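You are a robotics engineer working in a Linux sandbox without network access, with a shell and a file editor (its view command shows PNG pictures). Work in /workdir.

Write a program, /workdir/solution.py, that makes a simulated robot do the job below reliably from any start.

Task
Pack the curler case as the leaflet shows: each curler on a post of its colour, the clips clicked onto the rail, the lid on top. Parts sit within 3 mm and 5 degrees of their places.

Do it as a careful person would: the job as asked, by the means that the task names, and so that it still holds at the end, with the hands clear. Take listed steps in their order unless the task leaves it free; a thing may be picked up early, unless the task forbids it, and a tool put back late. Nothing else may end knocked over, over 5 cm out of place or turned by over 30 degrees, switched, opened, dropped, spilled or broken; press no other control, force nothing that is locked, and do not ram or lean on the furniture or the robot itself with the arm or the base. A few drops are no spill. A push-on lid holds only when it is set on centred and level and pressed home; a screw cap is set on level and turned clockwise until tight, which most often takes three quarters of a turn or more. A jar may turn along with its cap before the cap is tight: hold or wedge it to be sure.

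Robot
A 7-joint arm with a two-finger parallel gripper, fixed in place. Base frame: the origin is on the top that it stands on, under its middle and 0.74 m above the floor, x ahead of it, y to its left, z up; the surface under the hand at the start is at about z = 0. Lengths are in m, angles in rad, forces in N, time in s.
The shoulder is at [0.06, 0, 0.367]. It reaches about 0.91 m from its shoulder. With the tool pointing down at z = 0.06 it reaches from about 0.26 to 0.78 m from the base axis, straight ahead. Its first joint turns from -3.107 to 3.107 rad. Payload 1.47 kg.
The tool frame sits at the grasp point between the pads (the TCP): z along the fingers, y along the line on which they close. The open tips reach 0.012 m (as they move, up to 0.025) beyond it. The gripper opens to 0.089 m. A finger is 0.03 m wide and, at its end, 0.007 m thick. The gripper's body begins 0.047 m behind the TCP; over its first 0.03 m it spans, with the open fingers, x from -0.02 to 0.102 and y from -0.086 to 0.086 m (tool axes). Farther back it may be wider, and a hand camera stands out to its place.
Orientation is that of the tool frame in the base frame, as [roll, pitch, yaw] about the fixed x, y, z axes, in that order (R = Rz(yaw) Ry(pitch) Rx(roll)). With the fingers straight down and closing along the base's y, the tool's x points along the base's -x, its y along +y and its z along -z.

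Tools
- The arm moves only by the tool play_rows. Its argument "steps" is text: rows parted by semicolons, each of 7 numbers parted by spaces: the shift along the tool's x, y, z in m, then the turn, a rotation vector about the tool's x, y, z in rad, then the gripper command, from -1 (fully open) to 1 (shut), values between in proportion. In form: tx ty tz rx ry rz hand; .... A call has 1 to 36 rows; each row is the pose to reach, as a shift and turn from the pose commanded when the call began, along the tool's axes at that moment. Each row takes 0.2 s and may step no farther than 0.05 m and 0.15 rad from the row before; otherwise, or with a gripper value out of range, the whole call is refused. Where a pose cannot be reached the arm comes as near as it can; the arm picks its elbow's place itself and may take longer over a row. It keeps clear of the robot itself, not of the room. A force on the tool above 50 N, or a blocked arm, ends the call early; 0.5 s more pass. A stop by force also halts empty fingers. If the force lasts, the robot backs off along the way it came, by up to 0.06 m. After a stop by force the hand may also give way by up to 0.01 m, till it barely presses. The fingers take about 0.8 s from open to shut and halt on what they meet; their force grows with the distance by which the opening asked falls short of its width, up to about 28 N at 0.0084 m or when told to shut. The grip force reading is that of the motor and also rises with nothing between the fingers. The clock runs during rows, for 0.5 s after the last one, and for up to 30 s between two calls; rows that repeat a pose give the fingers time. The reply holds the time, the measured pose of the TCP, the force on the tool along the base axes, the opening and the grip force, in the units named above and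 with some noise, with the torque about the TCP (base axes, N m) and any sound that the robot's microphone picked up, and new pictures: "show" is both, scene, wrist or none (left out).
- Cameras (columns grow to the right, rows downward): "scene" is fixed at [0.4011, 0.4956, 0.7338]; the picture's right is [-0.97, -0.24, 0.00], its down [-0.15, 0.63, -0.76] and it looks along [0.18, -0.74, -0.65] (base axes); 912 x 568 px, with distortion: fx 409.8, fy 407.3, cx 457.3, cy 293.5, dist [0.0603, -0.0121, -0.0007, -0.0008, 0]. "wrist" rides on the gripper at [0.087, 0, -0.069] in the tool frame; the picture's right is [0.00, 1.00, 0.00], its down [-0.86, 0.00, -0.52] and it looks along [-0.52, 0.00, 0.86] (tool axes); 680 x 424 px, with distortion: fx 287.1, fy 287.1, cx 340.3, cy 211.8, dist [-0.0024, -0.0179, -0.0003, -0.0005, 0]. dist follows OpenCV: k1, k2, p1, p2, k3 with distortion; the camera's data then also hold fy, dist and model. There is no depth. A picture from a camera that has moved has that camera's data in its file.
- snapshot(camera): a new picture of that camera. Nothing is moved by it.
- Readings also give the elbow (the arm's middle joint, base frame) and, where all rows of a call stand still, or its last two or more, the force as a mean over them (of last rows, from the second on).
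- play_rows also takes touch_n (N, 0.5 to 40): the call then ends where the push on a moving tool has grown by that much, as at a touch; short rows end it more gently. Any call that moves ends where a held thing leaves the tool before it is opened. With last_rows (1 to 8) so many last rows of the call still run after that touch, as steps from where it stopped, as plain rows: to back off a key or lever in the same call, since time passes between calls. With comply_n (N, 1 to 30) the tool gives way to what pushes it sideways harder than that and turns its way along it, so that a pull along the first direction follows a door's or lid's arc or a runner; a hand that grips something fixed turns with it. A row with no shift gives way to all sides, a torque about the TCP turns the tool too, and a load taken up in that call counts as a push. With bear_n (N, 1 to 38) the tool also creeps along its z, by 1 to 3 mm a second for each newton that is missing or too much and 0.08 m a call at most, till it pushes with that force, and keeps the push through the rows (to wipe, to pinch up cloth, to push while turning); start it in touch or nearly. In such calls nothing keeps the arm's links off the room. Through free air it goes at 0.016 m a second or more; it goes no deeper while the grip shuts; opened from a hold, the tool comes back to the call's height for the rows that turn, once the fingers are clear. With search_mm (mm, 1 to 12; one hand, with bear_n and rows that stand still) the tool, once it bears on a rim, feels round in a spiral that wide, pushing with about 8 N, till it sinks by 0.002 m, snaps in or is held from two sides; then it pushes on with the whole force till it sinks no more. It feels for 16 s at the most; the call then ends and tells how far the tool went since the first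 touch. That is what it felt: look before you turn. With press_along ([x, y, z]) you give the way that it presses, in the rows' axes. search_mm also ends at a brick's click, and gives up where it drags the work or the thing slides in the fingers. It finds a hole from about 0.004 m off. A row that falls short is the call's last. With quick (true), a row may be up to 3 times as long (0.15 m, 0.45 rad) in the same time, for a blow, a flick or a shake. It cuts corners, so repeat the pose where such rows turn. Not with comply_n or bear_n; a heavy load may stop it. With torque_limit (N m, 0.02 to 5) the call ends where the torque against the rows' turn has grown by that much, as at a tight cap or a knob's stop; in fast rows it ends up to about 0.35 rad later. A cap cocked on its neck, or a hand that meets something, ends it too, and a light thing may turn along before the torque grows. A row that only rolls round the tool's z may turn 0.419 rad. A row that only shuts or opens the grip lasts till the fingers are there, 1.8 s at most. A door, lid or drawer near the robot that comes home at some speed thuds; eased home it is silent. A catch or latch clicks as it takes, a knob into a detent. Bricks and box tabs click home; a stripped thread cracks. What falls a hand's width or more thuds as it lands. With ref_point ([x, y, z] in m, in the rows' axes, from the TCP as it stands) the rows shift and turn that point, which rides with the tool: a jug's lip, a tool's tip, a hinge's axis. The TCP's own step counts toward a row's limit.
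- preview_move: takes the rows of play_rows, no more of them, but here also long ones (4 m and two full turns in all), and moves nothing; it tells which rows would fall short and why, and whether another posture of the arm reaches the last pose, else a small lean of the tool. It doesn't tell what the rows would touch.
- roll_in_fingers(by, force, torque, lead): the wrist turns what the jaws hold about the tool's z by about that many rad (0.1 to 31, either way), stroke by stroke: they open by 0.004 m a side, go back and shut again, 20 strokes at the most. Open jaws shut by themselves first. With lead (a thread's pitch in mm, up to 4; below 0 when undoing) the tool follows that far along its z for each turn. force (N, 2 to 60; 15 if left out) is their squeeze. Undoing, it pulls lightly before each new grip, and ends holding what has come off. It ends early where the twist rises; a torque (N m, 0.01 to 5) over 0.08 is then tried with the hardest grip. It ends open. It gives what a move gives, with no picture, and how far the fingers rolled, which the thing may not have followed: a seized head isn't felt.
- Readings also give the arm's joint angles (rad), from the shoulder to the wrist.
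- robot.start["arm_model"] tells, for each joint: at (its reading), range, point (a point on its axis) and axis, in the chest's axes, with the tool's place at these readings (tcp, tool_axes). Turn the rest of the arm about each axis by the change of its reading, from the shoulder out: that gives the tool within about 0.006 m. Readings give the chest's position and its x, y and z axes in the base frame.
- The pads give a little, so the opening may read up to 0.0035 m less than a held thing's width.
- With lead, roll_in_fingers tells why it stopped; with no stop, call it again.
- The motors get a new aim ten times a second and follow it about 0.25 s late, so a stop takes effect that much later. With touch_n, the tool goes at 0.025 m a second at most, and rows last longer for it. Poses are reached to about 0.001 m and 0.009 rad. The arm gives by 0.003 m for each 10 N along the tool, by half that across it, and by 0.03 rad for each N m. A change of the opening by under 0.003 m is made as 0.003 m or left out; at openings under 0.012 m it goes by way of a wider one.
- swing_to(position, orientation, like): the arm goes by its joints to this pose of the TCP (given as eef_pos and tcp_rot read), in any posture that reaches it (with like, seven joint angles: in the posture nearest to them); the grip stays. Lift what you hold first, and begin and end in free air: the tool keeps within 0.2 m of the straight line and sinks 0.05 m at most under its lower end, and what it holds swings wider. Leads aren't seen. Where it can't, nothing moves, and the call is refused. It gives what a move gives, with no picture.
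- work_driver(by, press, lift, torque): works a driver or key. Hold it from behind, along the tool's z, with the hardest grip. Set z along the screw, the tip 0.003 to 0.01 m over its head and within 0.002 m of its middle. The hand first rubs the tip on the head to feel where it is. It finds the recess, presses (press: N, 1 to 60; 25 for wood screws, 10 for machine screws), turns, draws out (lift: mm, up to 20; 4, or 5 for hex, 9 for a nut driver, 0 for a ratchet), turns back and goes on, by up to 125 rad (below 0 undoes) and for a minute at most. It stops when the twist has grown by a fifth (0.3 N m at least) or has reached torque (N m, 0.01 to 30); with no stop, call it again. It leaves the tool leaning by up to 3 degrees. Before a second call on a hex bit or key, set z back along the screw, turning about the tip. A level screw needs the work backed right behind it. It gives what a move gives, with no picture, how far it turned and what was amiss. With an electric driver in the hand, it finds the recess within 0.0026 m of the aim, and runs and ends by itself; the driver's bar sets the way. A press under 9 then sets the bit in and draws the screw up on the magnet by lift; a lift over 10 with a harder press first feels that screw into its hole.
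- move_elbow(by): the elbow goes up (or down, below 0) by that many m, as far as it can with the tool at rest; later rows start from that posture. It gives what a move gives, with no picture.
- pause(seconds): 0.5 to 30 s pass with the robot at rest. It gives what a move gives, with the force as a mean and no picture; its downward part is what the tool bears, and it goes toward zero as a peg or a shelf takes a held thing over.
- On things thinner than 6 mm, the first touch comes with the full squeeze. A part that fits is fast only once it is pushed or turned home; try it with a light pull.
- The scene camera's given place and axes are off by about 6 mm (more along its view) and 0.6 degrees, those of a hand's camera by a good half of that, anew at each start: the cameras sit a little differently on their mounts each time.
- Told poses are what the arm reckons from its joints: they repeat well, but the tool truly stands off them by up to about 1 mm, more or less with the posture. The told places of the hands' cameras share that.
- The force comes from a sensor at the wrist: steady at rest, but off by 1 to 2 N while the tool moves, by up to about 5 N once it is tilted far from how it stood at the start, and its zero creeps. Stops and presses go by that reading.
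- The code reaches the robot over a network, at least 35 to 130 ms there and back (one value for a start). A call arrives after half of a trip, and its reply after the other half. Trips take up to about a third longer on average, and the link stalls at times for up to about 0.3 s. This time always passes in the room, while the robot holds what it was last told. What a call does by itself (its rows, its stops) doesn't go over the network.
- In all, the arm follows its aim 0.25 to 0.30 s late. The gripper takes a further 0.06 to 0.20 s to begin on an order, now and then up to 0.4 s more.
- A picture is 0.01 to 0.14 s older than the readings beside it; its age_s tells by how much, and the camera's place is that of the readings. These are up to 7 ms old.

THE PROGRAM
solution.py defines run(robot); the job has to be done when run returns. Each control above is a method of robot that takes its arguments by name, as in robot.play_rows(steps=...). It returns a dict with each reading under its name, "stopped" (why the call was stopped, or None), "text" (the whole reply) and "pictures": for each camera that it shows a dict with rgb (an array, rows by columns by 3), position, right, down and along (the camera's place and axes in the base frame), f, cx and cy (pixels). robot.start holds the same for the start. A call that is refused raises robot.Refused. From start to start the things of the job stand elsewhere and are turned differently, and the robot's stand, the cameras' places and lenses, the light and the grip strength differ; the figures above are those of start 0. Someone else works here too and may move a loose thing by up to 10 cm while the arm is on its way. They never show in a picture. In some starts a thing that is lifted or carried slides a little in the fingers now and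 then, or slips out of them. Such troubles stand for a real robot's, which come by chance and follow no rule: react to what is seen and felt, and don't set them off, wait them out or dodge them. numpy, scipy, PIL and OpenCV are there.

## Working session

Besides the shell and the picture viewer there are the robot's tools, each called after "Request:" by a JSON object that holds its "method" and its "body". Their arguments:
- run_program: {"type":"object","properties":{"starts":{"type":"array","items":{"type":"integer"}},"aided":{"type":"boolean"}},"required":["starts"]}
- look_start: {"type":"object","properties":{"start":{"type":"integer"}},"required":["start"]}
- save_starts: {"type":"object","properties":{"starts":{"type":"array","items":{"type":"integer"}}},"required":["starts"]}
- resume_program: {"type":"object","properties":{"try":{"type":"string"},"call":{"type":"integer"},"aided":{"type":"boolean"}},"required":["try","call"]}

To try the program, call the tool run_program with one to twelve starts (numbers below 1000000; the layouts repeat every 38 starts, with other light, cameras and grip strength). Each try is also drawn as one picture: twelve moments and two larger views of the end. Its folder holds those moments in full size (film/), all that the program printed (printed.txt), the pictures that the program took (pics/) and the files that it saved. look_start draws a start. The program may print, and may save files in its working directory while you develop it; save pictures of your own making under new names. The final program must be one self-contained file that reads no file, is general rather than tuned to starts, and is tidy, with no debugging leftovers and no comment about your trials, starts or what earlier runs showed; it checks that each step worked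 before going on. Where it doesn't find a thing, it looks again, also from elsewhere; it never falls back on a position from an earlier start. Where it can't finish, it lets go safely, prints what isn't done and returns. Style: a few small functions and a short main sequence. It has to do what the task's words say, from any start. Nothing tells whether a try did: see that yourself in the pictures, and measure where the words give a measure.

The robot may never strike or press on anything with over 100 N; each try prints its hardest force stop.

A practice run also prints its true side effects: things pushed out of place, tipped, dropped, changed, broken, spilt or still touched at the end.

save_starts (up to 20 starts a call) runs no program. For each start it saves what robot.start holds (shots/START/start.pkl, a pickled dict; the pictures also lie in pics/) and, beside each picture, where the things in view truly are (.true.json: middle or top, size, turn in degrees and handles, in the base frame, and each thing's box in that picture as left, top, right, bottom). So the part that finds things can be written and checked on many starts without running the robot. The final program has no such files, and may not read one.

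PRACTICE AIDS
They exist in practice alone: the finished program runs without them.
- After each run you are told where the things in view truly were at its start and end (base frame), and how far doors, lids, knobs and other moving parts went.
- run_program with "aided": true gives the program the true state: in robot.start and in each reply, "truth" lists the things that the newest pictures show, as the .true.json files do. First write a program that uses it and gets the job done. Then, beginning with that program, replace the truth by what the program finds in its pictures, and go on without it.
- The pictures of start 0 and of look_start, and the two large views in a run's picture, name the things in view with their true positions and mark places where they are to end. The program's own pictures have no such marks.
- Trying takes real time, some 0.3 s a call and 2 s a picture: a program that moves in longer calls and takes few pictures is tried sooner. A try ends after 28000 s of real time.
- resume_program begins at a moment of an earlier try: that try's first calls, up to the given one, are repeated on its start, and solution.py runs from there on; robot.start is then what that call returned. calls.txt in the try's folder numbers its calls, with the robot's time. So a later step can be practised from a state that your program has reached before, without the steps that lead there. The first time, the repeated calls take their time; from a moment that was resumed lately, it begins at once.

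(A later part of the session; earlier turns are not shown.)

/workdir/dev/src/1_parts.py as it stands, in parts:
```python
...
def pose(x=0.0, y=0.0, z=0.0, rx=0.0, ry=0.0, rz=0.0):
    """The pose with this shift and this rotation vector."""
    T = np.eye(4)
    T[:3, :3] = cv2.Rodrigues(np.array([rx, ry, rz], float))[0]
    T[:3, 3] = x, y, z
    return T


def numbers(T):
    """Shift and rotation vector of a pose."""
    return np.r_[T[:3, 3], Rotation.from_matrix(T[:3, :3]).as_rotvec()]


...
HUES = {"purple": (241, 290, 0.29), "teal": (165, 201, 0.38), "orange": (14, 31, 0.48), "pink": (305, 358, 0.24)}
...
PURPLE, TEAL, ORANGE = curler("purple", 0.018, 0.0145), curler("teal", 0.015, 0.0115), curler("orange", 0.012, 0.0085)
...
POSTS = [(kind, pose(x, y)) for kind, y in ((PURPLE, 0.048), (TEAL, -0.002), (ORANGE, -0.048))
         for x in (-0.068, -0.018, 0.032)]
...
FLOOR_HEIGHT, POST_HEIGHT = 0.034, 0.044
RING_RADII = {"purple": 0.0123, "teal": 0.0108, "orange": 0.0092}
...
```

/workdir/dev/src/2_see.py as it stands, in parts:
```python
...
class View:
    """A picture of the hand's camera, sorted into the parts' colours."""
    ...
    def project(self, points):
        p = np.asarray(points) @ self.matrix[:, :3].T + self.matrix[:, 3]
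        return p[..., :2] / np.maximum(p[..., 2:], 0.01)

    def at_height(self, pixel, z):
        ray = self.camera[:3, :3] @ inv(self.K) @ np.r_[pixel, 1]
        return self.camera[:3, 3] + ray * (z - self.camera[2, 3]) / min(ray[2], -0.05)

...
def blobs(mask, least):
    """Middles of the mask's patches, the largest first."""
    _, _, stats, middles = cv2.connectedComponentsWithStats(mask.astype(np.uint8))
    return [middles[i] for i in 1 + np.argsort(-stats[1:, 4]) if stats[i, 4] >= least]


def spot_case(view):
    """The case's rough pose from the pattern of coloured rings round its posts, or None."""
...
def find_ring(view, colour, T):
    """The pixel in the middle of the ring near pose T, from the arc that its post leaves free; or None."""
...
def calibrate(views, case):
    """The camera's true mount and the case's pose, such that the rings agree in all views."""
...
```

```bash
cd /workdir; cat dev/src/1_parts.py; cat dev/src/2_see.py
```

```text
"""Pack the curler case: curlers onto the posts of their colour, clips onto the rail, lid on top.

Poses are 4x4 matrices in the base frame; a part's frame has its origin in the middle of its foot.
"""
from dataclasses import dataclass
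from itertools import product

import cv2
import numpy as np
from numpy import cos, pi, radians, sin
from numpy.linalg import inv, norm
from scipy.optimize import least_squares
from scipy.spatial import ConvexHull
from scipy.spatial.transform import Rotation


class Trouble(Exception):
    """A step did not work."""


# ---------------------------------------------------------------- geometry

def pose(x=0.0, y=0.0, z=0.0, rx=0.0, ry=0.0, rz=0.0):
    """The pose with this shift and this rotation vector."""
    T = np.eye(4)
    T[:3, :3] = cv2.Rodrigues(np.array([rx, ry, rz], float))[0]
    T[:3, 3] = x, y, z
    return T


def numbers(T):
    """Shift and rotation vector of a pose."""
    return np.r_[T[:3, 3], Rotation.from_matrix(T[:3, :3]).as_rotvec()]


def apply(T, points):
    return np.asarray(points) @ T[:3, :3].T + T[:3, 3]


def box(xs, ys, zs):
    return np.array(list(product(xs, ys, zs)), float)


def disc(radius, z, n=20):
    a = np.arange(n) * 2 * pi / n
    return np.c_[radius * cos(a), radius * sin(a), np.full(n, z)]


def prism(outline, half_length):
    """An x-z outline drawn out along y."""
    return np.array([(x, y, z) for x, z in outline for y in (-half_length, half_length)])


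def wrap(angle):
    return (angle + pi) % (2 * pi) - pi


def tip_depth(opening):
    """How far the finger tips reach beyond the TCP; they swing on links."""
    return np.sqrt(0.0547 ** 2 - (opening / 2 - 0.0094) ** 2) - 0.030


DOWN = pose(rx=pi)


# ---------------------------------------------------------------- the parts' shapes and colours

@dataclass
class Grip:
    tool: np.ndarray        # the tool's pose in the part's frame
    width: float
    cost: float
    packs: bool             # leaves the part's foot free, so that it can be packed


@dataclass(eq=False)
class Kind:
    name: str
    colour: str
    pieces: list            # convex pieces in that colour
    body: np.ndarray        # corners of the whole part
    rests: list             # ways in which it can rest, upright first
    symmetry: int           # it looks the same after this fraction of a turn about its z
    grips: list
    cap: np.ndarray = None  # outline of a white cap on its top

    @property
    def middle(self):
        return np.concatenate(self.pieces).mean(0)


@dataclass(eq=False)
class Thing:
    kind: Kind
    pose: np.ndarray

    @property
    def middle(self):
        return apply(self.pose, self.kind.middle)

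    @property
    def upright(self):
        return self.pose[2, 2] > 0.97


def grip(height, turn, pitch, width, cost, packs=True, beyond=0.0):
    """A grip whose finger tips end at this height on the part's axis, or so far beyond that point."""
    tool = pose(z=height, rz=turn) @ DOWN @ pose(ry=pitch) @ pose(z=beyond - tip_depth(width))
    return Grip(tool, width, cost, packs)


def righting_grips(height, turn, width):
    """Grips from all sides, for a part that has fallen over."""
    return [grip(height, turn, radians(pitch), width, 3 - 200 * beyond, False, beyond)
            for pitch in range(-180, 180, 15) for beyond in (0.007, 0.001)]


def curler(colour, radius, cap_radius):
    body = np.r_[disc(radius, 0), disc(radius, CURLER_HEIGHT)]
    grips = [grip(0.036, 0, radians(p), 2 * radius + 0.001, abs(p) / 20) for p in (0, -6, -12, -18, 10, 20, 30)]
    grips += righting_grips(0.033, 0, 2 * radius + 0.001)
    return Kind(colour + " curler", colour, [body], body, [pose(), pose(ry=pi / 2), DOWN], 24, grips,
                disc(cap_radius, CURLER_HEIGHT))


def clip():
    leg = [(0.0044, 0), (0.0112, 0), (0.012, 0.008), (0.0084, 0.021), (0.0028, 0.021), (0.0028, 0.003)]
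    wing = [(0.004, 0.024), (0.007, 0.024), (0.0108, 0.037), (0.0079, 0.037)]
    pieces = [prism(outline, half) * (side, 1, 1) for outline, half in ((leg, 0.013), (wing, 0.009))
              for side in (1, -1)]
    pieces.append(box((-0.0084, 0.0084), (-0.013, 0.013), (0.021, 0.024)))
    pitches = radians([0, 8, -8, 16, -16, 22, -22, 28, -28, 34, -34])
    grips = [grip(0.0265 + 0.0084 * abs(sin(p)), 0, p, 0.018, 2 * abs(p)) for p in pitches]
    grips += [grip(0.0265, pi / 2, p, 0.0215, 0.5 + 2 * abs(p)) for p in pitches]
    grips += righting_grips(0.014, 0, 0.026) + righting_grips(0.014, pi / 2, 0.024)
    return Kind("clip", "pink", pieces, np.concatenate(pieces),
                [pose(), pose(ry=radians(92)), pose(rx=pi / 2), DOWN], 2, grips)


def lid():
    handle = box((-0.030, 0.030), (-0.006, 0.006), (0.077, 0.095))
    body = np.r_[box((-0.101, 0.101), (-0.081, 0.081), (0, 0.077)), handle]
    grips = [grip(0.080 + 0.015 * abs(sin(p)), 0, p, 0.014, 3 * abs(p))
             for p in radians([0, 8, -8, 16, -16, 24, -24, 30, -30])]
    return Kind("lid", "purple", [handle], body, [pose()], 2, grips)


HUES = {"purple": (241, 290, 0.29), "teal": (165, 201, 0.38), "orange": (14, 31, 0.48), "pink": (305, 358, 0.24)}
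CURLER_HEIGHT = 0.066
PURPLE, TEAL, ORANGE = curler("purple", 0.018, 0.0145), curler("teal", 0.015, 0.0115), curler("orange", 0.012, 0.0085)
CLIP, LID = clip(), lid()
KINDS = PURPLE, TEAL, ORANGE, CLIP, LID

# The case's frame: origin in the middle of its floor, x toward the rail, y toward the purple posts.
POSTS = [(kind, pose(x, y)) for kind, y in ((PURPLE, 0.048), (TEAL, -0.002), (ORANGE, -0.048))
         for x in (-0.068, -0.018, 0.032)]
BAYS = [(CLIP, pose(0.076, y, 0.0095)) for y in (0.051, 0.017, -0.017, -0.051)]
SLOTS = POSTS + BAYS + [(LID, pose())]      # in the leaflet's order
FLOOR_HEIGHT, POST_HEIGHT = 0.034, 0.044
RING_RADII = {"purple": 0.0123, "teal": 0.0108, "orange": 0.0092}
TRAY = box((-0.106, 0.106), (-0.086, 0.086), (-FLOOR_HEIGHT, 0.009))
RAIL = box((0.069, 0.083), (-0.071, 0.071), (0, 0.030))
BOARD = box((-0.35, 0.35), (-0.16, 0.16), (-FLOOR_HEIGHT - 0.012, -FLOOR_HEIGHT))


# ---------------------------------------------------------------- seeing

class View:
    """A picture of the hand's camera, sorted into the parts' colours."""

    def __init__(self, picture, mount):
        self.K = np.array([[picture["f"], 0, picture["cx"]],
                           [0, picture.get("fy", picture["f"]), picture["cy"]], [0, 0, 1]])
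        self.told = np.eye(4)
        self.told[:3] = np.c_[picture["right"], picture["down"], picture["along"], picture["position"]]
        self.remount(mount)
        rgb = cv2.undistort(np.ascontiguousarray(picture["rgb"]), self.K, np.array(picture.get("dist", [0.0] * 5)))
        rgb = cv2.GaussianBlur(rgb.astype(np.float32), (0, 0), 0.8)
        hue = cv2.cvtColor(rgb / 255, cv2.COLOR_RGB2HSV)[..., 0]
        value = rgb.max(2)
        saturation = (value - rgb.min(2)) / (value + 15)
        self.masks = {name: (hue > low) & (hue < high) & (saturation > least) & (value > 30)
                      for name, (low, high, least) in HUES.items()}
        self.white = (saturation < 0.2) & (value > 185)
        self.hidden = (value < 48) | np.any(list(self.masks.values()), axis=0)
        self.size = np.array(hue.shape[::-1])

    def remount(self, mount):
        self.camera = self.told @ mount
        self.matrix = self.K @ inv(self.camera)[:3]

    def project(self, points):
        p = np.asarray(points) @ self.matrix[:, :3].T + self.matrix[:, 3]
        return p[..., :2] / np.maximum(p[..., 2:], 0.01)

    def at_height(self, pixel, z):
        ray = self.camera[:3, :3] @ inv(self.K) @ np.r_[pixel, 1]
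        return self.camera[:3, 3] + ray * (z - self.camera[2, 3]) / min(ray[2], -0.05)

    def outline(self, points, grow=0):
        """The pixels that a convex body covers."""
        canvas = np.zeros(self.size[::-1], np.uint8)
        cv2.fillConvexPoly(canvas, cv2.convexHull(self.project(points).round().astype(np.int32)), 1)
        return cv2.dilate(canvas, np.ones((2 * grow + 1,) * 2)) > 0


def blobs(mask, least):
    """Middles of the mask's patches, the largest first."""
    _, _, stats, middles = cv2.connectedComponentsWithStats(mask.astype(np.uint8))
    return [middles[i] for i in 1 + np.argsort(-stats[1:, 4]) if stats[i, 4] >= least]


def spot_case(view):
    """The case's rough pose from the pattern of coloured rings round its posts, or None."""
    seen = {name: np.array([view.at_height(p, FLOOR_HEIGHT + 0.01) for p in blobs(view.masks[name], 8)]).reshape(-1, 3)
            for name in RING_RADII}
    best, most = None, 6
    for orange, purple in product(seen["orange"], seen["purple"]):
        across, middle = purple - orange, (purple + orange) / 2
        if abs(norm(across) - 0.096) < 0.014 and len(seen["teal"]):
            for _, post in POSTS[:3]:
                case = pose(*middle, rz=np.arctan2(-across[0], across[1])) @ pose(-post[0, 3])
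                errors = np.array([norm(seen[kind.colour] - (case @ T)[:3, 3], axis=1).min() for kind, T in POSTS])
                votes = np.clip(1 - (errors / 0.02) ** 2, 0, 1).sum()
                if votes > most:
                    best, most = case, votes
    return best


def find_ring(view, colour, T):
    """The pixel in the middle of the ring near pose T, from the arc that its post leaves free; or None."""
    step, half = 0.00025, 100
    to_world = T @ np.array([[step, 0, -half * step], [0, step, -half * step], [0, 0, 0], [0, 0, 1]])
    flat = cv2.warpPerspective(view.masks[colour].astype(np.float32), view.matrix @ to_world, (2 * half,) * 2,
                               flags=cv2.INTER_LINEAR | cv2.WARP_INVERSE_MAP)
    patches = cv2.findContours((cv2.GaussianBlur(flat, (0, 0), 2) > 0.5).astype(np.uint8),
                               cv2.RETR_EXTERNAL, cv2.CHAIN_APPROX_NONE)[0]
    if not patches:
        return None
    edge = max(patches, key=cv2.contourArea)[:, 0].astype(np.float32)
    centre, radius = cv2.minEnclosingCircle(edge)
    for band in (5, 3, 3):
        arc = edge[abs(norm(edge - centre, axis=1) - radius) < band]
        if len(arc) < 2.8 * radius:
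            return None
        a, b, c = np.linalg.lstsq(np.c_[2 * arc, np.ones(len(arc))], (arc ** 2).sum(1), rcond=None)[0]
        centre, radius = (a, b), np.sqrt(c + a * a + b * b)
    if abs(radius * step - RING_RADII[colour]) > 0.0015:
        return None
    return view.project((to_world @ np.r_[centre, 1])[:3])


def calibrate(views, case):
    """The camera's true mount and the case's pose, such that the rings agree in all views."""
    def unpack(x):
        return pose(*x[:6]), case @ pose(*x[6:9], rz=x[9])

    def misfit(x):
        mount, moved = unpack(x)
        for view in views:
            view.remount(mount)
        errors = [view.project((moved @ T)[:3, 3]) - pixel for view, T, pixel in rings]
        return np.r_[np.ravel(errors), x[:3] / 0.004, x[3:6] / 0.004]

    x = np.zeros(10)
    for _ in range(2):
        rings = [(view, T, find_ring(view, kind.colour, unpack(x)[1] @ T)) for view in views for kind, T in POSTS]
        rings = [ring for ring in rings if ring[2] is not None]
        if len(rings) < 3 * len(views):
            raise Trouble("too few of the case's rings are seen")
        x = least_squares(misfit, x, loss="soft_l1", x_scale=0.001).x
    if np.median(abs(misfit(x))) > 1.5:
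        raise Trouble("the views of the case disagree")
    return unpack(x)


class Match:
    """Tells how well a kind of part, at a given pose, explains the views."""

    def __init__(self, kind, views, known=(), screens=()):
        self.kind, self.views, self.layers, self.free = kind, views, [], []
        self.corners = np.concatenate(kind.pieces)
        self.cuts = np.cumsum([len(piece) for piece in kind.pieces])[:-1]
        for view in views:
            free, hidden = view.masks[kind.colour].copy(), view.hidden.copy()
            for points in known:
                free &= ~view.outline(points, 3)
            for points in screens:
                hidden |= view.outline(points)
            self.free.append(free)
            self.layers.append((np.where(free, 1.0, np.where(hidden, 0.0, -1.0)),
                                view.white * 1.0 - view.masks[kind.colour]))

    def tally(self, T):
        """For each view: pixels for it less pixels against it, pixels against it, and pixels that it covers."""
        corners, rows = apply(T, self.corners), []
        for view, (body, cap) in zip(self.views, self.layers):
            uv = view.project(corners)
            low = np.clip(uv.min(0), 0, view.size).astype(int)
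            high = np.clip(uv.max(0) + 2, 0, view.size).astype(int)
            if (high <= low).any():
                rows.append((0, 0, 0))
                continue
            canvas = np.zeros((high - low)[::-1], np.uint8)
            for piece in np.split(((uv - low) * 16).astype(np.int32), self.cuts):
                cv2.fillConvexPoly(canvas, cv2.convexHull(piece), 1, shift=4)
            if self.kind.cap is not None and T[:3, 2] @ (view.camera[:3, 3] - corners[-1]) > 0:
                rim = (view.project(apply(T, self.kind.cap)) - low) * 16
                cv2.fillConvexPoly(canvas, rim.astype(np.int32), 2, shift=4)
            window = slice(low[1], high[1]), slice(low[0], high[0])
            votes = np.concatenate([body[window][canvas == 1], cap[window][canvas == 2]])
            rows.append((votes.sum(), (votes < 0).sum(), len(votes)))
        return np.array(rows, float)

    def score(self, T):
        return self.tally(T)[:, 0].sum()

    def quality(self, T):
        net, _, area = self.tally(T).sum(0)
        return net / max(area, 1)

    def refine(self, T, freedoms, steps, frame=np.eye(4)):
        """Climb to the best pose nearby. Freedoms: 0 to 2 shift, 3 to 5 turn, along the frame's axes."""
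        best = self.score(T)
        reach = 0.7 * norm(np.ptp(self.corners, axis=0)) / 2
        for step in steps:
            for _ in range(8):
                before = best
                for i, sign in product(freedoms, (1, -1)):
                    pivot = frame.copy()
                    pivot[:3, 3] = apply(T, self.corners.mean(0))
                    change = np.eye(6)[i] * sign * (step if i < 3 else step / reach)
                    trial = pivot @ pose(*change) @ inv(pivot) @ T
                    score = self.score(trial)
                    if score > best:
                        T, best = trial, score
                if best == before:
                    break
        return best, T
```

```bash
cd /workdir; cat dev/t_cal.py; cat dev/base.py; cat solution.py | tail -80; cat dev/mont.py
```

```text
import pickle,glob,sys,time
exec(open('src/1_parts.py').read()+open('src/2_see.py').read())
np.set_printoptions(suppress=True,linewidth=150)
def load(s,n): return pickle.load(open(f'../runs/009_start{s}/{n}.pkl','rb'))
TRUE=pose(.474,-.17,.046,rz=radians(135))
M={}
for s in (2,5,6,9,12,37):
    sp=[spot_case(View(load(s,n)['pic'],np.eye(4))) for n in ('w0','w1')]
    print(s,[None if c is None else (numbers(inv(TRUE)@c)*1000).round(0)[[0,1,2,5]] for c in sp])
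    V=[View(load(s,f'c{i}')['pic'],np.eye(4)) for i in range(6)]
    m,c=calibrate(V,sp[1]); M[s]=(m,c)
    print('  mount',(numbers(m)*1000).round(1),'case',(numbers(inv(TRUE)@c)*1000).round(1)[[0,1,2,5]])
    for v in V:
        e=[]
        for k,T in POSTS:
            p=find_ring(v,k.colour,c@T)
            if p is not None: e.append(apply(inv(c@T),v.at_height(p,c[2,3]))[:2]*1000)
        print('     ',len(e),np.mean(e,0).round(2),np.std(e,0).round(2),end=';')
    print()
pickle.dump(M,open('mounts.pkl','wb'))
print([ (lambda c: None if c is None else int(norm(c[:2,3]-TRUE[:2,3])*1000))(spot_case(View(pickle.load(open(f'../shots/{s}/start.pkl','rb'))['pictures']['wrist'],np.eye(4)))) for s in range(38)])
import numpy as np, pickle
from scipy.spatial.transform import Rotation as Rot
D=np.radians
SH=np.array([0.06,0,0.367]); UP=np.array([0,0,1.])
def wrap(a): return (a+np.pi)%(2*np.pi)-np.pi
def down(yaw, pitch=0.):
    c,s=np.cos(yaw),np.sin(yaw)
    return np.array([[c,s,0],[s,-c,0],[0,0,-1.]])@Rot.from_rotvec([0,pitch,0]).as_matrix()
def az(p): return np.arctan2(p[1]-SH[1],p[0]-SH[0])
def split(p,R):
    yaw=np.arctan2(R[0,1],-R[1,1])
    return az(p)+wrap(yaw-az(p)),Rot.from_matrix(down(yaw).T@R).as_rotvec()
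def tip(w): return np.sqrt(.0547**2-(w/2-.0094)**2)-.030
class Arm:
    def __init__(s,robot):
        s.robot=robot; s.grip=-1 if robot.start['finger_gap']>.085 else (1 if robot.start['grasp_force']>8 else 1-robot.start['finger_gap']/.0445); s.take(robot.start); s.cp,s.cR=s.p,s.R
    def take(s,r):
        s.r=r; s.p=np.array(r['eef_pos']); s.R=Rot.from_euler('xyz',r['tcp_rot']).as_matrix(); return r
    def go(s,p,R=None,step=0.04,hold=0,**kw):
        p=np.array(p,float); R=s.cR if R is None else R
        y0,l0=split(s.cp,s.cR); y1,l1=split(p,R)
        n=int(max(1,np.ceil(np.linalg.norm(p-s.cp)/step),np.ceil(np.hypot(y1-y0,np.linalg.norm(l1-l0))/0.13)))
        path=[(s.cp+(p-s.cp)*k,down(y0+(y1-y0)*k)@Rot.from_rotvec(l0+(l1-l0)*k).as_matrix()) for k in np.arange(1,n+1)/n]
        path+=path[-1:]*hold
        for i in range(0,len(path),22):
            r=s.play(path[i:i+22],**kw)
            if r['stopped']: break
        return r
    def play(s,path,**kw):
        rows=[np.r_[s.cR.T@(p-s.cp),Rot.from_matrix(s.cR.T@R).as_rotvec(),s.grip] for p,R in path]
        r=s.take(s.robot.play_rows(steps=';'.join(' '.join('%.5f'%v for v in x) for x in rows),**kw))
        s.cp,s.cR=path[-1]
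        if r['stopped'] or 'bear_n' in kw or 'comply_n' in kw or np.linalg.norm(s.cp-s.p)>.003:
            s.cp,s.cR=s.p,s.R
        else: s.cp=(s.cp+s.p)/2; s.cR=Rot.from_rotvec(Rot.from_matrix(s.R@s.cR.T).as_rotvec()/2).as_matrix()@s.cR
        return r
    def hand(s,w,**kw):
        s.grip=float(np.clip(1-w/.0445,-1,1)); return s.play([(s.cp,s.cR)],**kw)
    def swing(s,p,R,like=None):
        kw={} if like is None else dict(like=list(like))
        r=s.take(s.robot.swing_to(position=[float(v) for v in p],orientation=[float(v) for v in Rot.from_matrix(R).as_euler('xyz')],**kw))
        s.cp,s.cR=np.array(p,float),R; return r
    def snap(s,name,cam='wrist'):
        r=s.robot.snapshot(camera=cam)
        pic=r['pictures'][cam]
        if name: pickle.dump(dict(pic=pic,p=s.p,R=s.R,truth=r.get('truth'),gap=s.r['finger_gap']),open(name+'.pkl','wb'))
        return r
    def rep(s,t):
        r=s.r
        print(t,'err',((s.p-s.cp)*1000).round(1),(Rot.from_matrix(s.R@s.cR.T).as_rotvec()*1000).round(0),'z',s.p[2],'F',r['ft_force'],'M',r['moment'],'gap',r['finger_gap'],r['grasp_force'],[l for l in r['text'].split('\n') if l.split(':')[0] not in ('time','eef_pos','tcp_rot','ft_force','moment','finger_gap','grasp_force','joint angles','elbow','chest position','chest axes') and not l.startswith('joints allow')])
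U=np.array([-1,1,0])/2**.5; V=np.array([-1,-1,0])/2**.5; O=np.array([0.474,-0.17,0])
def fine(a,p,R,n=3):
    for i in range(n):
        e=p-a.p; w=Rot.from_matrix(R@a.R.T).as_rotvec()
        print('   fine',(e*1000).round(1),(w*1000).round(0))
        if np.linalg.norm(e)<.0003 and np.linalg.norm(w)<.004: break
        a.play([(a.cp+e,Rot.from_rotvec(w).as_matrix()@a.cR)]*2)
def tr(r,n): return [(x['centre'],x['yaw'],x['tilt']) for x in r['truth'] if n in x['name']]
import numpy as np, pickle
from scipy.spatial.transform import Rotation as Rot
D=np.radians
SH=np.array([0.06,0,0.367]); UP=np.array([0,0,1.])
def wrap(a): return (a+np.pi)%(2*np.pi)-np.pi
def down(yaw, pitch=0.):
    c,s=np.cos(yaw),np.sin(yaw)
    return np.array([[c,s,0],[s,-c,0],[0,0,-1.]])@Rot.from_rotvec([0,pitch,0]).as_matrix()
def az(p): return np.arctan2(p[1]-SH[1],p[0]-SH[0])
def split(p,R):
    yaw=np.arctan2(R[0,1],-R[1,1])
    return az(p)+wrap(yaw-az(p)),Rot.from_matrix(down(yaw).T@R).as_rotvec()
def tip(w): return np.sqrt(.0547**2-(w/2-.0094)**2)-.030
class Arm:
    def __init__(s,robot):
        s.robot=robot; s.grip=-1 if robot.start['finger_gap']>.085 else (1 if robot.start['grasp_force']>8 else 1-robot.start['finger_gap']/.0445); s.take(robot.start); s.cp,s.cR=s.p,s.R
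    def take(s,r):
        s.r=r; s.p=np.array(r['eef_pos']); s.R=Rot.from_euler('xyz',r['tcp_rot']).as_matrix(); return r
    def go(s,p,R=None,step=0.04,hold=0,**kw):
        p=np.array(p,float); R=s.cR if R is None else R
        y0,l0=split(s.cp,s.cR); y1,l1=split(p,R)
        n=int(max(1,np.ceil(np.linalg.norm(p-s.cp)/step),np.ceil(np.hypot(y1-y0,np.linalg.norm(l1-l0))/0.13)))
        path=[(s.cp+(p-s.cp)*k,down(y0+(y1-y0)*k)@Rot.from_rotvec(l0+(l1-l0)*k).as_matrix()) for k in np.arange(1,n+1)/n]
        path+=path[-1:]*hold
        for i in range(0,len(path),22):
            r=s.play(path[i:i+22],**kw)
            if r['stopped']: break
        return r
    def play(s,path,**kw):
        rows=[np.r_[s.cR.T@(p-s.cp),Rot.from_matrix(s.cR.T@R).as_rotvec(),s.grip] for p,R in path]
        r=s.take(s.robot.play_rows(steps=';'.join(' '.join('%.5f'%v for v in x) for x in rows),**kw))
        s.cp,s.cR=path[-1]
        if r['stopped'] or 'bear_n' in kw or 'comply_n' in kw or np.linalg.norm(s.cp-s.p)>.003:
            s.cp,s.cR=s.p,s.R
        else: s.cp=(s.cp+s.p)/2; s.cR=Rot.from_rotvec(Rot.from_matrix(s.R@s.cR.T).as_rotvec()/2).as_matrix()@s.cR
        return r
    def hand(s,w,**kw):
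        s.grip=float(np.clip(1-w/.0445,-1,1)); return s.play([(s.cp,s.cR)],**kw)
    def swing(s,p,R,like=None):
        kw={} if like is None else dict(like=list(like))
        r=s.take(s.robot.swing_to(position=[float(v) for v in p],orientation=[float(v) for v in Rot.from_matrix(R).as_euler('xyz')],**kw))
        s.cp,s.cR=np.array(p,float),R; return r
    def snap(s,name,cam='wrist'):
        r=s.robot.snapshot(camera=cam)
        pic=r['pictures'][cam]
        if name: pickle.dump(dict(pic=pic,p=s.p,R=s.R,truth=r.get('truth'),gap=s.r['finger_gap']),open(name+'.pkl','wb'))
        return r
    def rep(s,t):
        r=s.r
        print(t,'err',((s.p-s.cp)*1000).round(1),(Rot.from_matrix(s.R@s.cR.T).as_rotvec()*1000).round(0),'z',s.p[2],'F',r['ft_force'],'M',r['moment'],'gap',r['finger_gap'],r['grasp_force'],[l for l in r['text'].split('\n') if l.split(':')[0] not in ('time','eef_pos','tcp_rot','ft_force','moment','finger_gap','grasp_force','joint angles','elbow','chest position','chest axes') and not l.startswith('joints allow')])
U=np.array([-1,1,0])/2**.5; V=np.array([-1,-1,0])/2**.5; O=np.array([0.474,-0.17,0])
def fine(a,p,R,n=3):
    for i in range(n):
        e=p-a.p; w=Rot.from_matrix(R@a.R.T).as_rotvec()
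        print('   fine',(e*1000).round(1),(w*1000).round(0))
        if np.linalg.norm(e)<.0003 and np.linalg.norm(w)<.004: break
        a.play([(a.cp+e,Rot.from_rotvec(w).as_matrix()@a.cR)]*2)
def tr(r,n): return [(x['centre'],x['yaw'],x['tilt']) for x in r['truth'] if n in x['name']]
def run(robot):
    a=Arm(robot)
    a.go([a.p[0],a.p[1],0.38])
    t=az(a.p); p=SH*[1,1,0]+[.40*np.cos(t),.40*np.sin(t),.36]
    a.swing(p,down(t,D(25)),[t,-0.2,0,2.2,0,0.7,0]); print(a.r['joint angles']); a.snap('w0')
    t=-.4;p=SH*[1,1,0]+[.40*np.cos(t),.40*np.sin(t),.36]
    a.go(p,down(t,D(25)),hold=2); a.snap('w1')
    C=O-.018*U+.046*UP
    for i,(psi,pitch) in enumerate(((-100,0),(-100,25),(0,25),(0,0),(100,0),(100,25))):
        R=down(az(C)+D(psi),D(pitch))
        a.go(C-R[:,2]*.135,R,hold=2); a.snap('c%d'%i); print(a.r['joint angles'])
    for i,(p,psi,pitch) in enumerate((([.336,.015,.22],0,0),([.336,.015,.22],90,0),([.62,-.27,.24],0,20),([.62,-.27,.24],-70,0),([.66,-.24,.15],0,25))):
        a.go(p,down(az(p)+D(psi),D(pitch)),hold=2); a.snap('m%d'%i)
import sys,pickle,cv2,numpy as np
def load(f):
    return pickle.load(open(f,'rb'))['pic']['rgb'][...,::-1] if f.endswith('pkl') else cv2.imread(f)
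n=int(sys.argv[1]); sc=float(sys.argv[2])
ims=[cv2.resize(load(f),None,fx=sc,fy=sc,interpolation=cv2.INTER_CUBIC) for f in sys.argv[3:]]
while len(ims)%n: ims.append(ims[0]*0)
cv2.imwrite('/workdir/dev/m.png',np.vstack([np.hstack(ims[i:i+n]) for i in range(0,len(ims),n)]))
```

```bash
cd /workdir/dev; python mont.py 2 1.0 ../runs/009_start2/w0.pkl ../runs/009_start2/w1.pkl ../runs/009_start5/w1.pkl ../runs/009_start2/c0.pkl
cat > t_spot.py <<'E'
import pickle,glob,sys,time
exec(open('src/1_parts.py').read()+open('src/2_see.py').read())
def load(s,n): return pickle.load(open(f'../runs/009_start{s}/{n}.pkl','rb'))
TRUE=pose(.474,-.17,.046,rz=radians(135))
for s in (2,5,6,9,12,37):
  for n in ('w0','w1'):
    v=View(load(s,n)['pic'],np.eye(4))
    c=spot_case(v)
    print(s,n,None if c is None else (numbers(inv(TRUE)@c)*1000).round(0)[[0,1,2,5]], [len(blobs(v.masks[k],8)) for k in RING_RADII], v.camera[:3,3].round(3))
E
python t_spot.py
```

```text
2 w0 [-3. -2. -2. -9.] [5, 5, 14] [0.424 0.26  0.46 ]
2 w1 None [9, 7, 2] [ 0.473 -0.176  0.459]
5 w0 None [4, 5, 4] [ 0.463 -0.198  0.459]
5 w1 None [3, 6, 4] [ 0.474 -0.175  0.459]
6 w0 [-0. -0. -2. 22.] [7, 6, 9] [ 0.509 -0.005  0.46 ]
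6 w1 None [5, 4, 3] [ 0.474 -0.176  0.46 ]
9 w0 [ 5. -5. -2. -6.] [7, 6, 5] [0.504 0.073 0.46 ]
9 w1 None [5, 6, 2] [ 0.474 -0.174  0.46 ]
12 w0 [ 3.  4. -2.  3.] [6, 6, 4] [ 0.283 -0.39   0.46 ]
12 w1 None [4, 5, 2] [ 0.474 -0.176  0.459]
37 w0 [-4.  3. -2. 22.] [7, 7, 4] [ 0.302 -0.379  0.46 ]
37 w1 None [6, 6, 4] [ 0.474 -0.175  0.46 ]
```

View /workdir/dev/m.png

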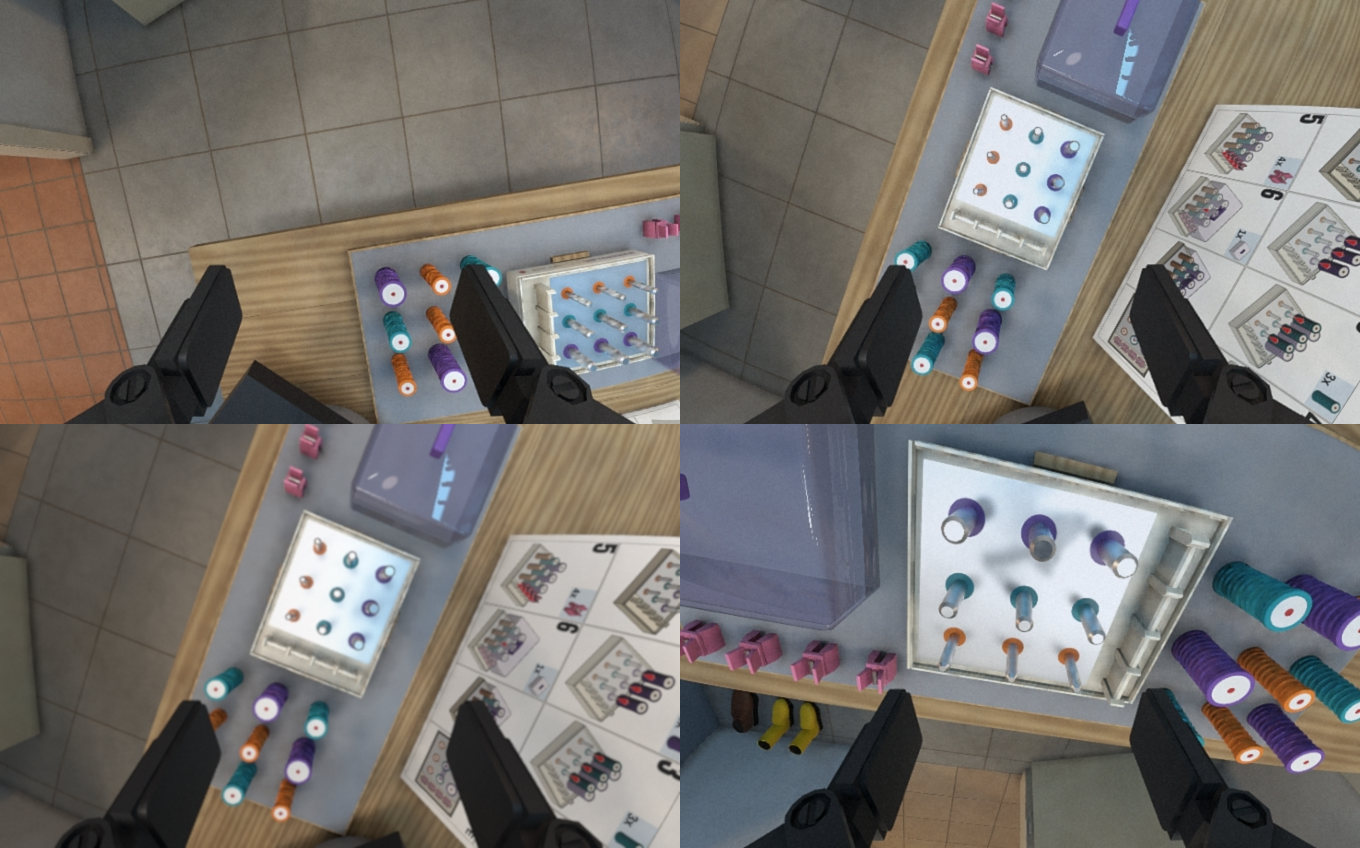

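```bash
cd /workdir/dev; cat > t_spot2.py <<'E'
import pickle,glob,sys,time
src=open('src/1_parts.py').read()+open('src/2_see.py').read()
exec(src)
def load(s,n): return pickle.load(open(f'../runs/009_start{s}/{n}.pkl','rb'))
TRUE=pose(.474,-.17,.046,rz=radians(135))
H0=dict(HUES)
for f in (1,.8,.65,.5):
  for k in H0: HUES[k]=(H0[k][0],H0[k][1],H0[k][2]*f)
  out=[]
  for s in (2,5,6,9,12,37):
    for n in ('w0','w1'):
      v=View(load(s,n)['pic'],np.eye(4))
      c=spot_case(v)
      out.append(None if c is None else int(norm(c[:2,3]-TRUE[:2,3])*1000))
  print(f,out)
  for cam in ('wrist','scene'):
    print('   ',cam,[ (lambda c: None if c is None else int(norm(c[:2,3]-TRUE[:2,3])*1000))(spot_case(View(pickle.load(open(f'../shots/{s}/start.pkl','rb'))['pictures'][cam],np.eye(4)))) for s in range(38)])
E
time python t_spot2.py; python mont.py 2 0.75 ../shots/1/pics/*scene.png ../shots/7/pics/*scene.png; ls ../shots/1 ../shots/1/pics
```

```text
1 [3, None, None, None, 0, None, 6, None, 5, None, 4, None]
    wrist [3, 8, 8, 5, 4, 4, 3, 8, 3, 3, 5, None, 1, 4, None, 14, None, 8, None, 6, 8, None, 4, 4, 5, 5, None, None, 4, 4, 5, 1, 4, 1, 3, 4, 8, None]
    scene [None, None, 21, 6, None, None, None, None, None, 4, None, 10, None, None, 13, None, 5, None, None, None, None, None, None, None, None, 12, None, None, None, None, None, None, None, None, 10, None, None, None]
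0.8 [3, None, 6, 7, 2, 2, 5, 3, 5, 5, 2, 4]
    wrist [3, 6, 7, 4, 3, 4, 3, 8, 2, 3, 6, 4, 1, 3, None, 14, None, 8, 8, 6, 7, 6, 3, 3, 4, 5, 6, 4, 4, 3, 5, 2, 3, 1, 2, 4, 8, None]
    scene [11, None, 21, 6, 13, 12, None, 7, None, 4, 3, 11, None, 13, 12, 9, 4, 4, 9, None, None, 11, 5, None, None, 11, 14, None, None, None, None, None, None, None, 9, 15, 9, None]
0.65 [3, 2, 8, 6, 2, 2, 5, 3, 4, 3, 1, 4]
    wrist [3, 6, 7, 3, 3, 3, 3, 8, 2, 3, 6, 4, 1, 3, None, 14, None, 7, 7, 6, 6, 4, 3, 4, 4, 5, 6, 4, 3, 3, 5, 2, 3, 1, 2, 5, 8, None]
    scene [12, 3, 21, 7, 13, 12, 8, 6, None, 4, 3, 11, None, 13, 11, 10, 4, 4, 9, 9, 9, 10, 3, 7, 1, 9, 13, None, None, 19, 12, 14, 17, None, 9, 15, 10, 15]
0.5 [4, 2, 8, 7, 3, 1, 5, 3, 4, 2, 1, 4]
    wrist [4, 5, 7, 2, 3, 3, 3, 8, 2, 3, 7, 4, 1, 4, None, 15, None, 7, 7, 6, 5, 3, 3, 4, 4, 5, 6, 4, 3, 3, 5, 3, 3, 2, 2, 5, 7, None]
    scene [13, 4, 21, 7, 12, 12, 9, 6, 25, 4, 4, 11, 4, 13, 12, 11, 4, 3, 9, 8, 9, 11, 3, 8, 1, 9, 13, 8, None, 18, 12, 12, 17, None, 9, 15, 9, 17]
../shots/1:
pics
start.pkl

../shots/1/pics:
000_scene.json
000_scene.png
000_scene.true.json
000_wrist.json
000_wrist.png
000_wrist.true.json
real	0m19.240s
user	0m17.622s
sys	0m2.063s
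```

View /workdir/dev/m.png

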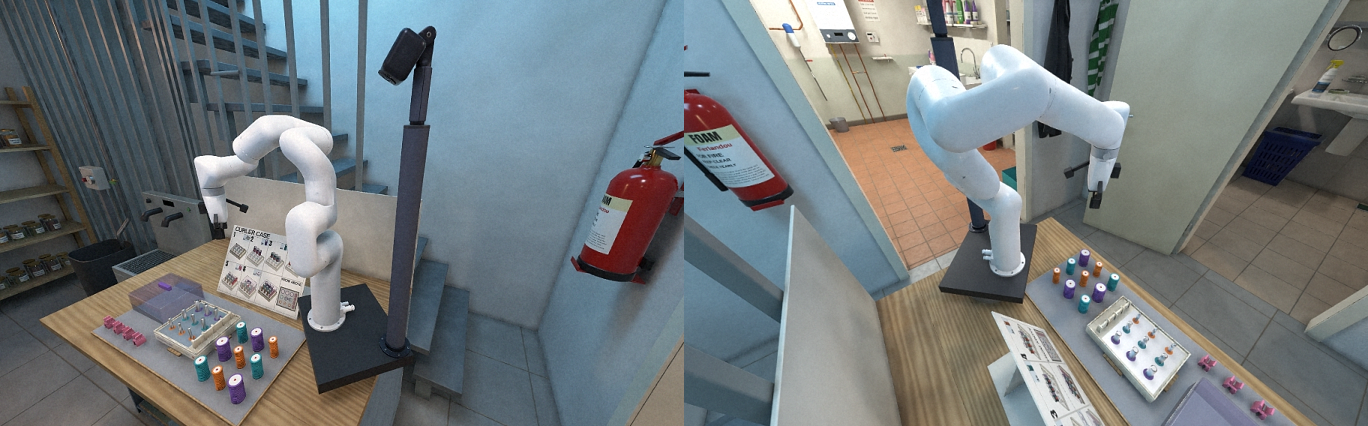

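```bash
cd /workdir/dev; python - <<'E'
s=open('src/2_see.py').read()
s=s.replace('''        self.masks = {name: (hue > low) & (hue < high) & (saturation > least) & (value > 30)
                      for name, (low, high, least) in HUES.items()}
''','''        self.strength = {name: ((hue > low) & (hue < high) & (value > 30)) * saturation / least
                         for name, (low, high, least) in HUES.items()}
        self.masks = {name: strength > 1 for name, strength in self.strength.items()}
''')
s=s.replace('''    seen = {name: np.array([view.at_height(p, FLOOR_HEIGHT + 0.01) for p in blobs(view.masks[name], 8)]).reshape(-1, 3)
            for name in RING_RADII}
''','''    seen = {name: np.reshape([view.at_height(p, FLOOR_HEIGHT + 0.01) for p in blobs(view.strength[name] > 0.65, 8)],
                             (-1, 3)) for name in RING_RADII}
''')
open('src/2_see.py','w').write(s)
E
sed -i '$d' t_cal.py; time python t_cal.py
```

```text
2 [array([-3., -2., -2., -5.]), array([-1.,  2., -2., 20.])]
  mount [-2.3  0.3 -4.1 -0.  -0.3  0.1] case [0.3 0.6 0.4 1.5]
      5 [-0.12 -0.18] [0.19 0.33];      4 [ 0.1  -0.13] [0.13 0.2 ];      4 [-0.03  0.12] [0.06 0.22];      4 [-0.1  -0.04] [0.1  0.12];      4 [-0.04  0.16] [0.14 0.16];      5 [ 0.19 -0.03] [0.12 0.13];
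5 [array([ 3., -7., -2., -9.]), array([ 4., -6., -2., -8.])]Traceback (most recent call last):
  File "/workdir/dev/t_cal.py", line 11, in <module>
    m,c=calibrate(V,sp[1]); M[s]=(m,c)
        ~~~~~~~~~^^^^^^^^^
  File "<string>", line 271, in calibrate
Trouble: too few of the case's rings are seen

real	0m2.124s
user	0m1.451s
sys	0m0.220s
```

```bash
cd /workdir/dev; cat > t_ring.py <<'E'
import pickle,glob,sys,time
exec(open('src/1_parts.py').read()+open('src/2_see.py').read())
def load(s,n): return pickle.load(open(f'../runs/009_start{s}/{n}.pkl','rb'))
TRUE=pose(.474,-.17,.046,rz=radians(135))
rows=[]
for s in (2,5):
  for i in (0,2,3,5):
    pic=load(s,f'c{i}')['pic']; v=View(pic,np.eye(4)); row=[]
    rgb=cv2.undistort(np.ascontiguousarray(pic["rgb"]), v.K, np.array(pic['dist']))
    for k,T in POSTS:
        step,half=.0004,62
        tw=TRUE@T@np.array([[step, 0, -half * step], [0, step, -half * step], [0, 0, 0], [0, 0, 1]])
        w=lambda im: cv2.warpPerspective(im, v.matrix @ tw, (2 * half,) * 2,flags=cv2.INTER_LINEAR | cv2.WARP_INVERSE_MAP)
        im=w(rgb)[...,::-1].copy(); m=w(v.masks[k.colour].astype(np.float32))>.5
        cs=cv2.findContours(m.astype(np.uint8),cv2.RETR_LIST,cv2.CHAIN_APPROX_NONE)[0]
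        cv2.drawContours(im,cs,-1,(0,255,0) if find_ring(v,k.colour,TRUE@T) is not None else (0,0,255),1)
        row.append(im)
    rows.append(np.hstack(row))
cv2.imwrite('m.png',np.vstack(rows))
E
python t_ring.py
```

```text
(no output)
```

View /workdir/dev/m.png

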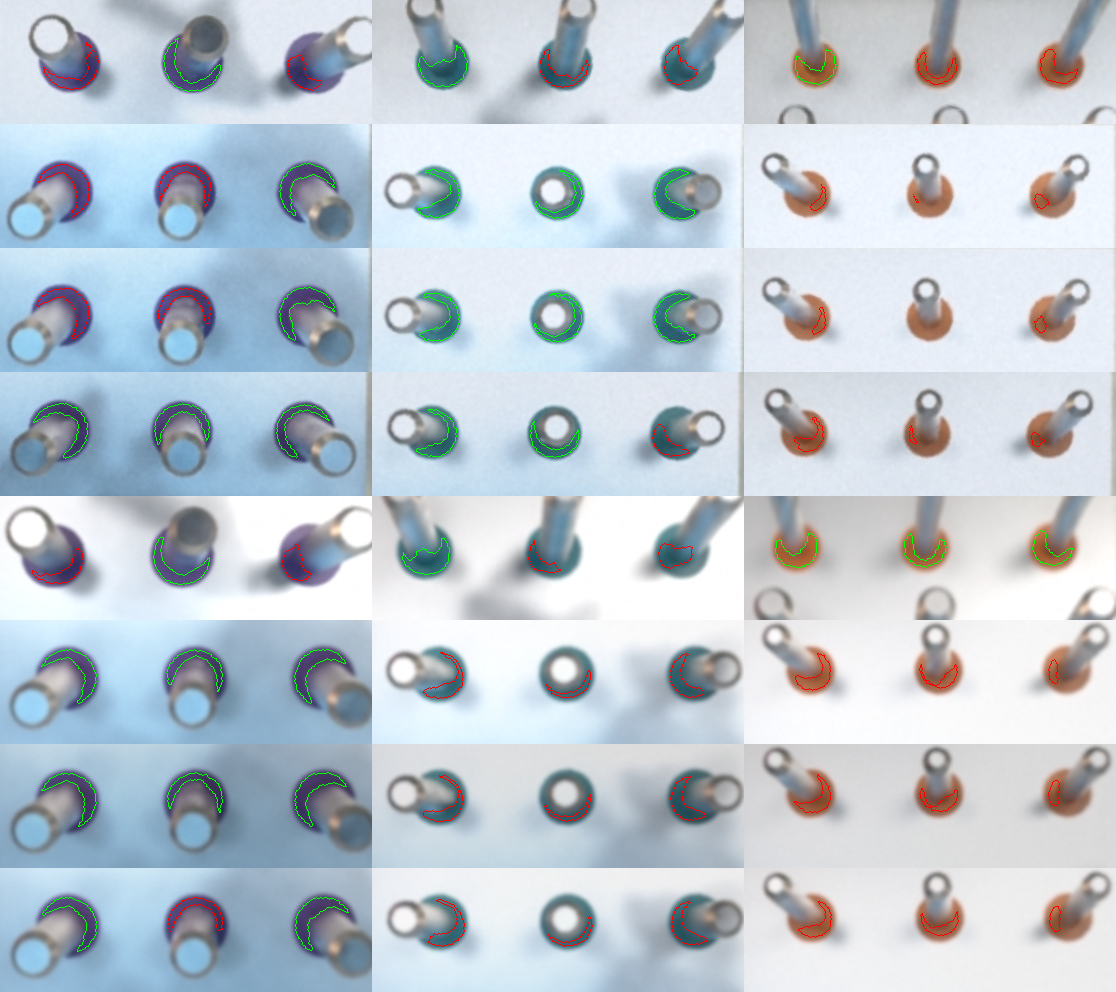

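```bash
cd /workdir/dev; python - <<'E'
s=open('src/2_see.py').read()
a=s.index('def find_ring'); b=s.index('def calibrate')
s=s[:a]+'''def find_ring(view, colour, T):
    """The pixel in the middle of the ring near pose T, from its edge on the bright floor; or None."""
    step, half, radius = 0.00025, 100, RING_RADII[colour]
    to_world = T @ np.array([[step, 0, -half * step], [0, step, -half * step], [0, 0, 0], [0, 0, 1]])
    paleness, strength = (cv2.warpPerspective(layer, view.matrix @ to_world, (2 * half,) * 2,
                                              flags=cv2.INTER_LINEAR | cv2.WARP_INVERSE_MAP)
                          for layer in (view.paleness, view.strength[colour]))
    coloured = cv2.dilate(np.uint8(strength > 0.65), np.ones((11, 11)))
    slopes = np.gradient(cv2.GaussianBlur(paleness, (0, 0), 2))
    offsets = np.mgrid[-60:61, -60:61] + 1e-6
    distance = np.hypot(*offsets)
    circle = np.exp(-(distance - radius / step) ** 2)
    edge = sum(cv2.filter2D(slope * coloured, -1, offset / distance * circle / circle.sum())
               for slope, offset in zip(slopes, offsets))
    _, peak, _, centre = cv2.minMaxLoc(edge)
    LAST[:] = [peak]
    return view.project((to_world @ np.r_[centre, 1])[:3]) if peak > 2 else None


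LAST = []
'''+s[b:]
s=s.replace('''        value = rgb.max(2)
        saturation = (value - rgb.min(2)) / (value + 15)
''','''        value, self.paleness = rgb.max(2), rgb.min(2)
        saturation = (value - self.paleness) / (value + 15)
''')
open('src/2_see.py','w').write(s)
E
cat > t_ring.py <<'E'
import pickle,glob,sys,time
exec(open('src/1_parts.py').read()+open('src/2_see.py').read())
def load(s,n): return pickle.load(open(f'../runs/009_start{s}/{n}.pkl','rb'))
TRUE=pose(.474,-.17,.046,rz=radians(135))
for s in (2,5,6):
  V=[View(load(s,f'c{i}')['pic'],np.eye(4)) for i in range(6)]
  m,c=calibrate(V,TRUE)
  R0=dict(RING_RADII)
  for k in (PURPLE,TEAL,ORANGE):
    out=[]
    for d in np.arange(-.001,.00101,.00025):
        RING_RADII[k.colour]=R0[k.colour]+d; pk=[]
        for v in V:
            for kk,T in POSTS:
                if kk is k: find_ring(v,k.colour,c@T); pk+=LAST
        out.append(np.mean(pk).round(2))
        if abs(d)<1e-9: mn=np.min(pk)
    RING_RADII.update(R0); print(s,k.name,*out,'min',mn)
E
python t_ring.py; python t_cal.py
```

```text
2 purple curler 5.04 5.53 5.9 5.94 5.65 5.1 4.52 4.01 3.61 min 4.16802978515625
2 teal curler 7.79 9.02 10.18 10.93 11.13 10.71 9.78 8.5 7.05 min 8.989027976989746
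2 orange curler 7.63 8.51 9.36 9.91 9.88 9.2 8.05 6.68 5.77 min 6.839611053466797
5 purple curler 5.15 5.47 5.65 5.53 5.11 4.61 4.1 3.68 3.37 min 3.5124928951263428
5 teal curler 7.77 8.49 9.0 9.18 8.97 8.31 7.1 6.07 5.39 min 4.231163024902344
5 orange curler 7.54 8.24 8.79 9.05 8.89 8.29 7.34 6.18 5.36 min 6.305937767028809
6 purple curler 5.58 6.04 6.39 6.51 6.32 5.78 5.11 4.53 4.1 min 3.6195147037506104
6 teal curler 7.96 8.88 9.6 9.94 9.82 9.27 8.3 7.01 6.22 min 7.001104354858398
6 orange curler 8.0 8.86 9.62 10.06 10.05 9.49 8.4 7.11 6.1 min 6.691108703613281
2 [array([-3., -2., -2., -5.]), array([-1.,  2., -2., 20.])]
  mount [-2.   0.3 -2.9 -0.2 -1.6 -0.2] case [0.4 0.5 0.5 3.6]
      9 [-0.03 -0.11] [0.08 0.12];      9 [ 0.06 -0.14] [0.2  0.12];      9 [0.06 0.08] [0.1  0.17];      9 [-0.03 -0.11] [0.14 0.12];      9 [-0.08  0.11] [0.17 0.12];      9 [0.11 0.08] [0.12 0.12];
5 [array([ 3., -7., -2., -9.]), array([ 4., -6., -2., -8.])]
  mount [ 3.2 -1.9  5.9 -0.1  0.8  0.1] case [ 1.2 -0.6  1.  -2.9]
      9 [-0.03  0.06] [0.18 0.16];      9 [ 0.03 -0.  ] [0.14 0.12];      9 [-0.17  0.22] [0.17 0.08];      9 [ 0.03 -0.06] [0.14 0.16];      9 [-0.11 -0.17] [0.12 0.17];      9 [ 0.22 -0.  ] [0.14 0.17];
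6 [array([-2., -2., -2.,  4.]), array([-2.,  0., -2., 10.])]
  mount [-1.4  0.  -3.1 -0.9 -0.5 -0. ] case [-0.3  0.2  0.7  5.3]
      9 [-0.08  0.14] [0.12 0.29];      9 [-0.17 -0.03] [0.2  0.08];      9 [-0.    0.06] [0.12 0.1 ];      9 [0.22 0.14] [0.08 0.12];      9 [-0.03 -0.11] [0.08 0.17];      9 [-0.   -0.08] [0.12 0.12];
9 [array([ 4., -5., -2., -7.]), array([ 2., -3., -2.,  9.])]
  mount [ 0.1  0.1 -2.7  0.   0.6  0.1] case [ 1.1 -1.   0.6  0.8]
      9 [ 0.08 -0.06] [0.17 0.1 ];      9 [-0.06  0.08] [0.1  0.12];      9 [-0.06 -0.17] [0.1  0.12];      9 [ 0.   -0.03] [0.   0.08];      9 [ 0.   -0.03] [0.   0.14];      9 [-0.06  0.14] [0.1  0.12];
12 [array([ 3.,  4., -2.,  5.]), array([ 2.,  2., -2., -7.])]
  mount [-2.7 -1.3 -2.5  0.   0.2 -0.1] case [0.5 0.9 1.  4.2]
      9 [ 0.14 -0.06] [0.12 0.35];      9 [-0.03 -0.06] [0.08 0.1 ];      9 [0.   0.06] [0.  0.1];      9 [-0.11 -0.17] [0.12 0.12];      9 [-0. -0.] [0. 0.];      9 [-0.    0.06] [0.  0.1];
37 [array([-2.,  1., -2., -1.]), array([  3.,  -3.,  -2., -15.])]
  mount [ 1.7  1.6 -1.3  0.4 -1.  -0.2] case [ 0.7 -0.8  0.5 -4.5]
      9 [ 0.06 -0.03] [0.2  0.14];      9 [-0.14  0.28] [0.21 0.08];      9 [0.19 0.11] [0.28 0.12];      9 [ 0.14 -0.17] [0.12 0.12];      9 [-0.03 -0.03] [0.08 0.08];      9 [-0.25 -0.11] [0.12 0.17];
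```

```bash
cd /workdir/dev; sed -i 's/RING_RADII = .*/RING_RADII = {"purple": 0.012, "teal": 0.0106, "orange": 0.009}/' src/1_parts.py; python - <<'E'
s=open('src/2_see.py').read()
s=s.replace("    LAST[:] = [peak]\n","").replace("\n\nLAST = []\n","\n\n")
open('src/2_see.py','w').write(s)
E
cat > t_mask.py <<'E'
import pickle,glob,sys,time
exec(open('src/1_parts.py').read()+open('src/2_see.py').read())
ims=[]
for f in sys.argv[2:]:
    pic=pickle.load(open('../runs/'+f+'.pkl','rb'))['pic']; v=View(pic,np.eye(4))
    im=cv2.undistort(np.ascontiguousarray(pic["rgb"]), v.K, np.array(pic['dist']))[...,::-1].copy()
    for k,m in v.masks.items():
        cv2.drawContours(im,cv2.findContours(m.astype(np.uint8),cv2.RETR_LIST,cv2.CHAIN_APPROX_NONE)[0],-1,(0,255,0),1)
    ims.append(im)
n=int(sys.argv[1])
while len(ims)%n: ims.append(ims[0]*0)
cv2.imwrite('m.png',np.vstack([np.hstack(ims[i:i+n]) for i in range(0,len(ims),n)]))
E
python t_mask.py 2 009_start2/m0 009_start5/m1 009_start6/m2 009_start9/m4 007_start4/u2 007_start5/cu1
```

```text
(no output)
```

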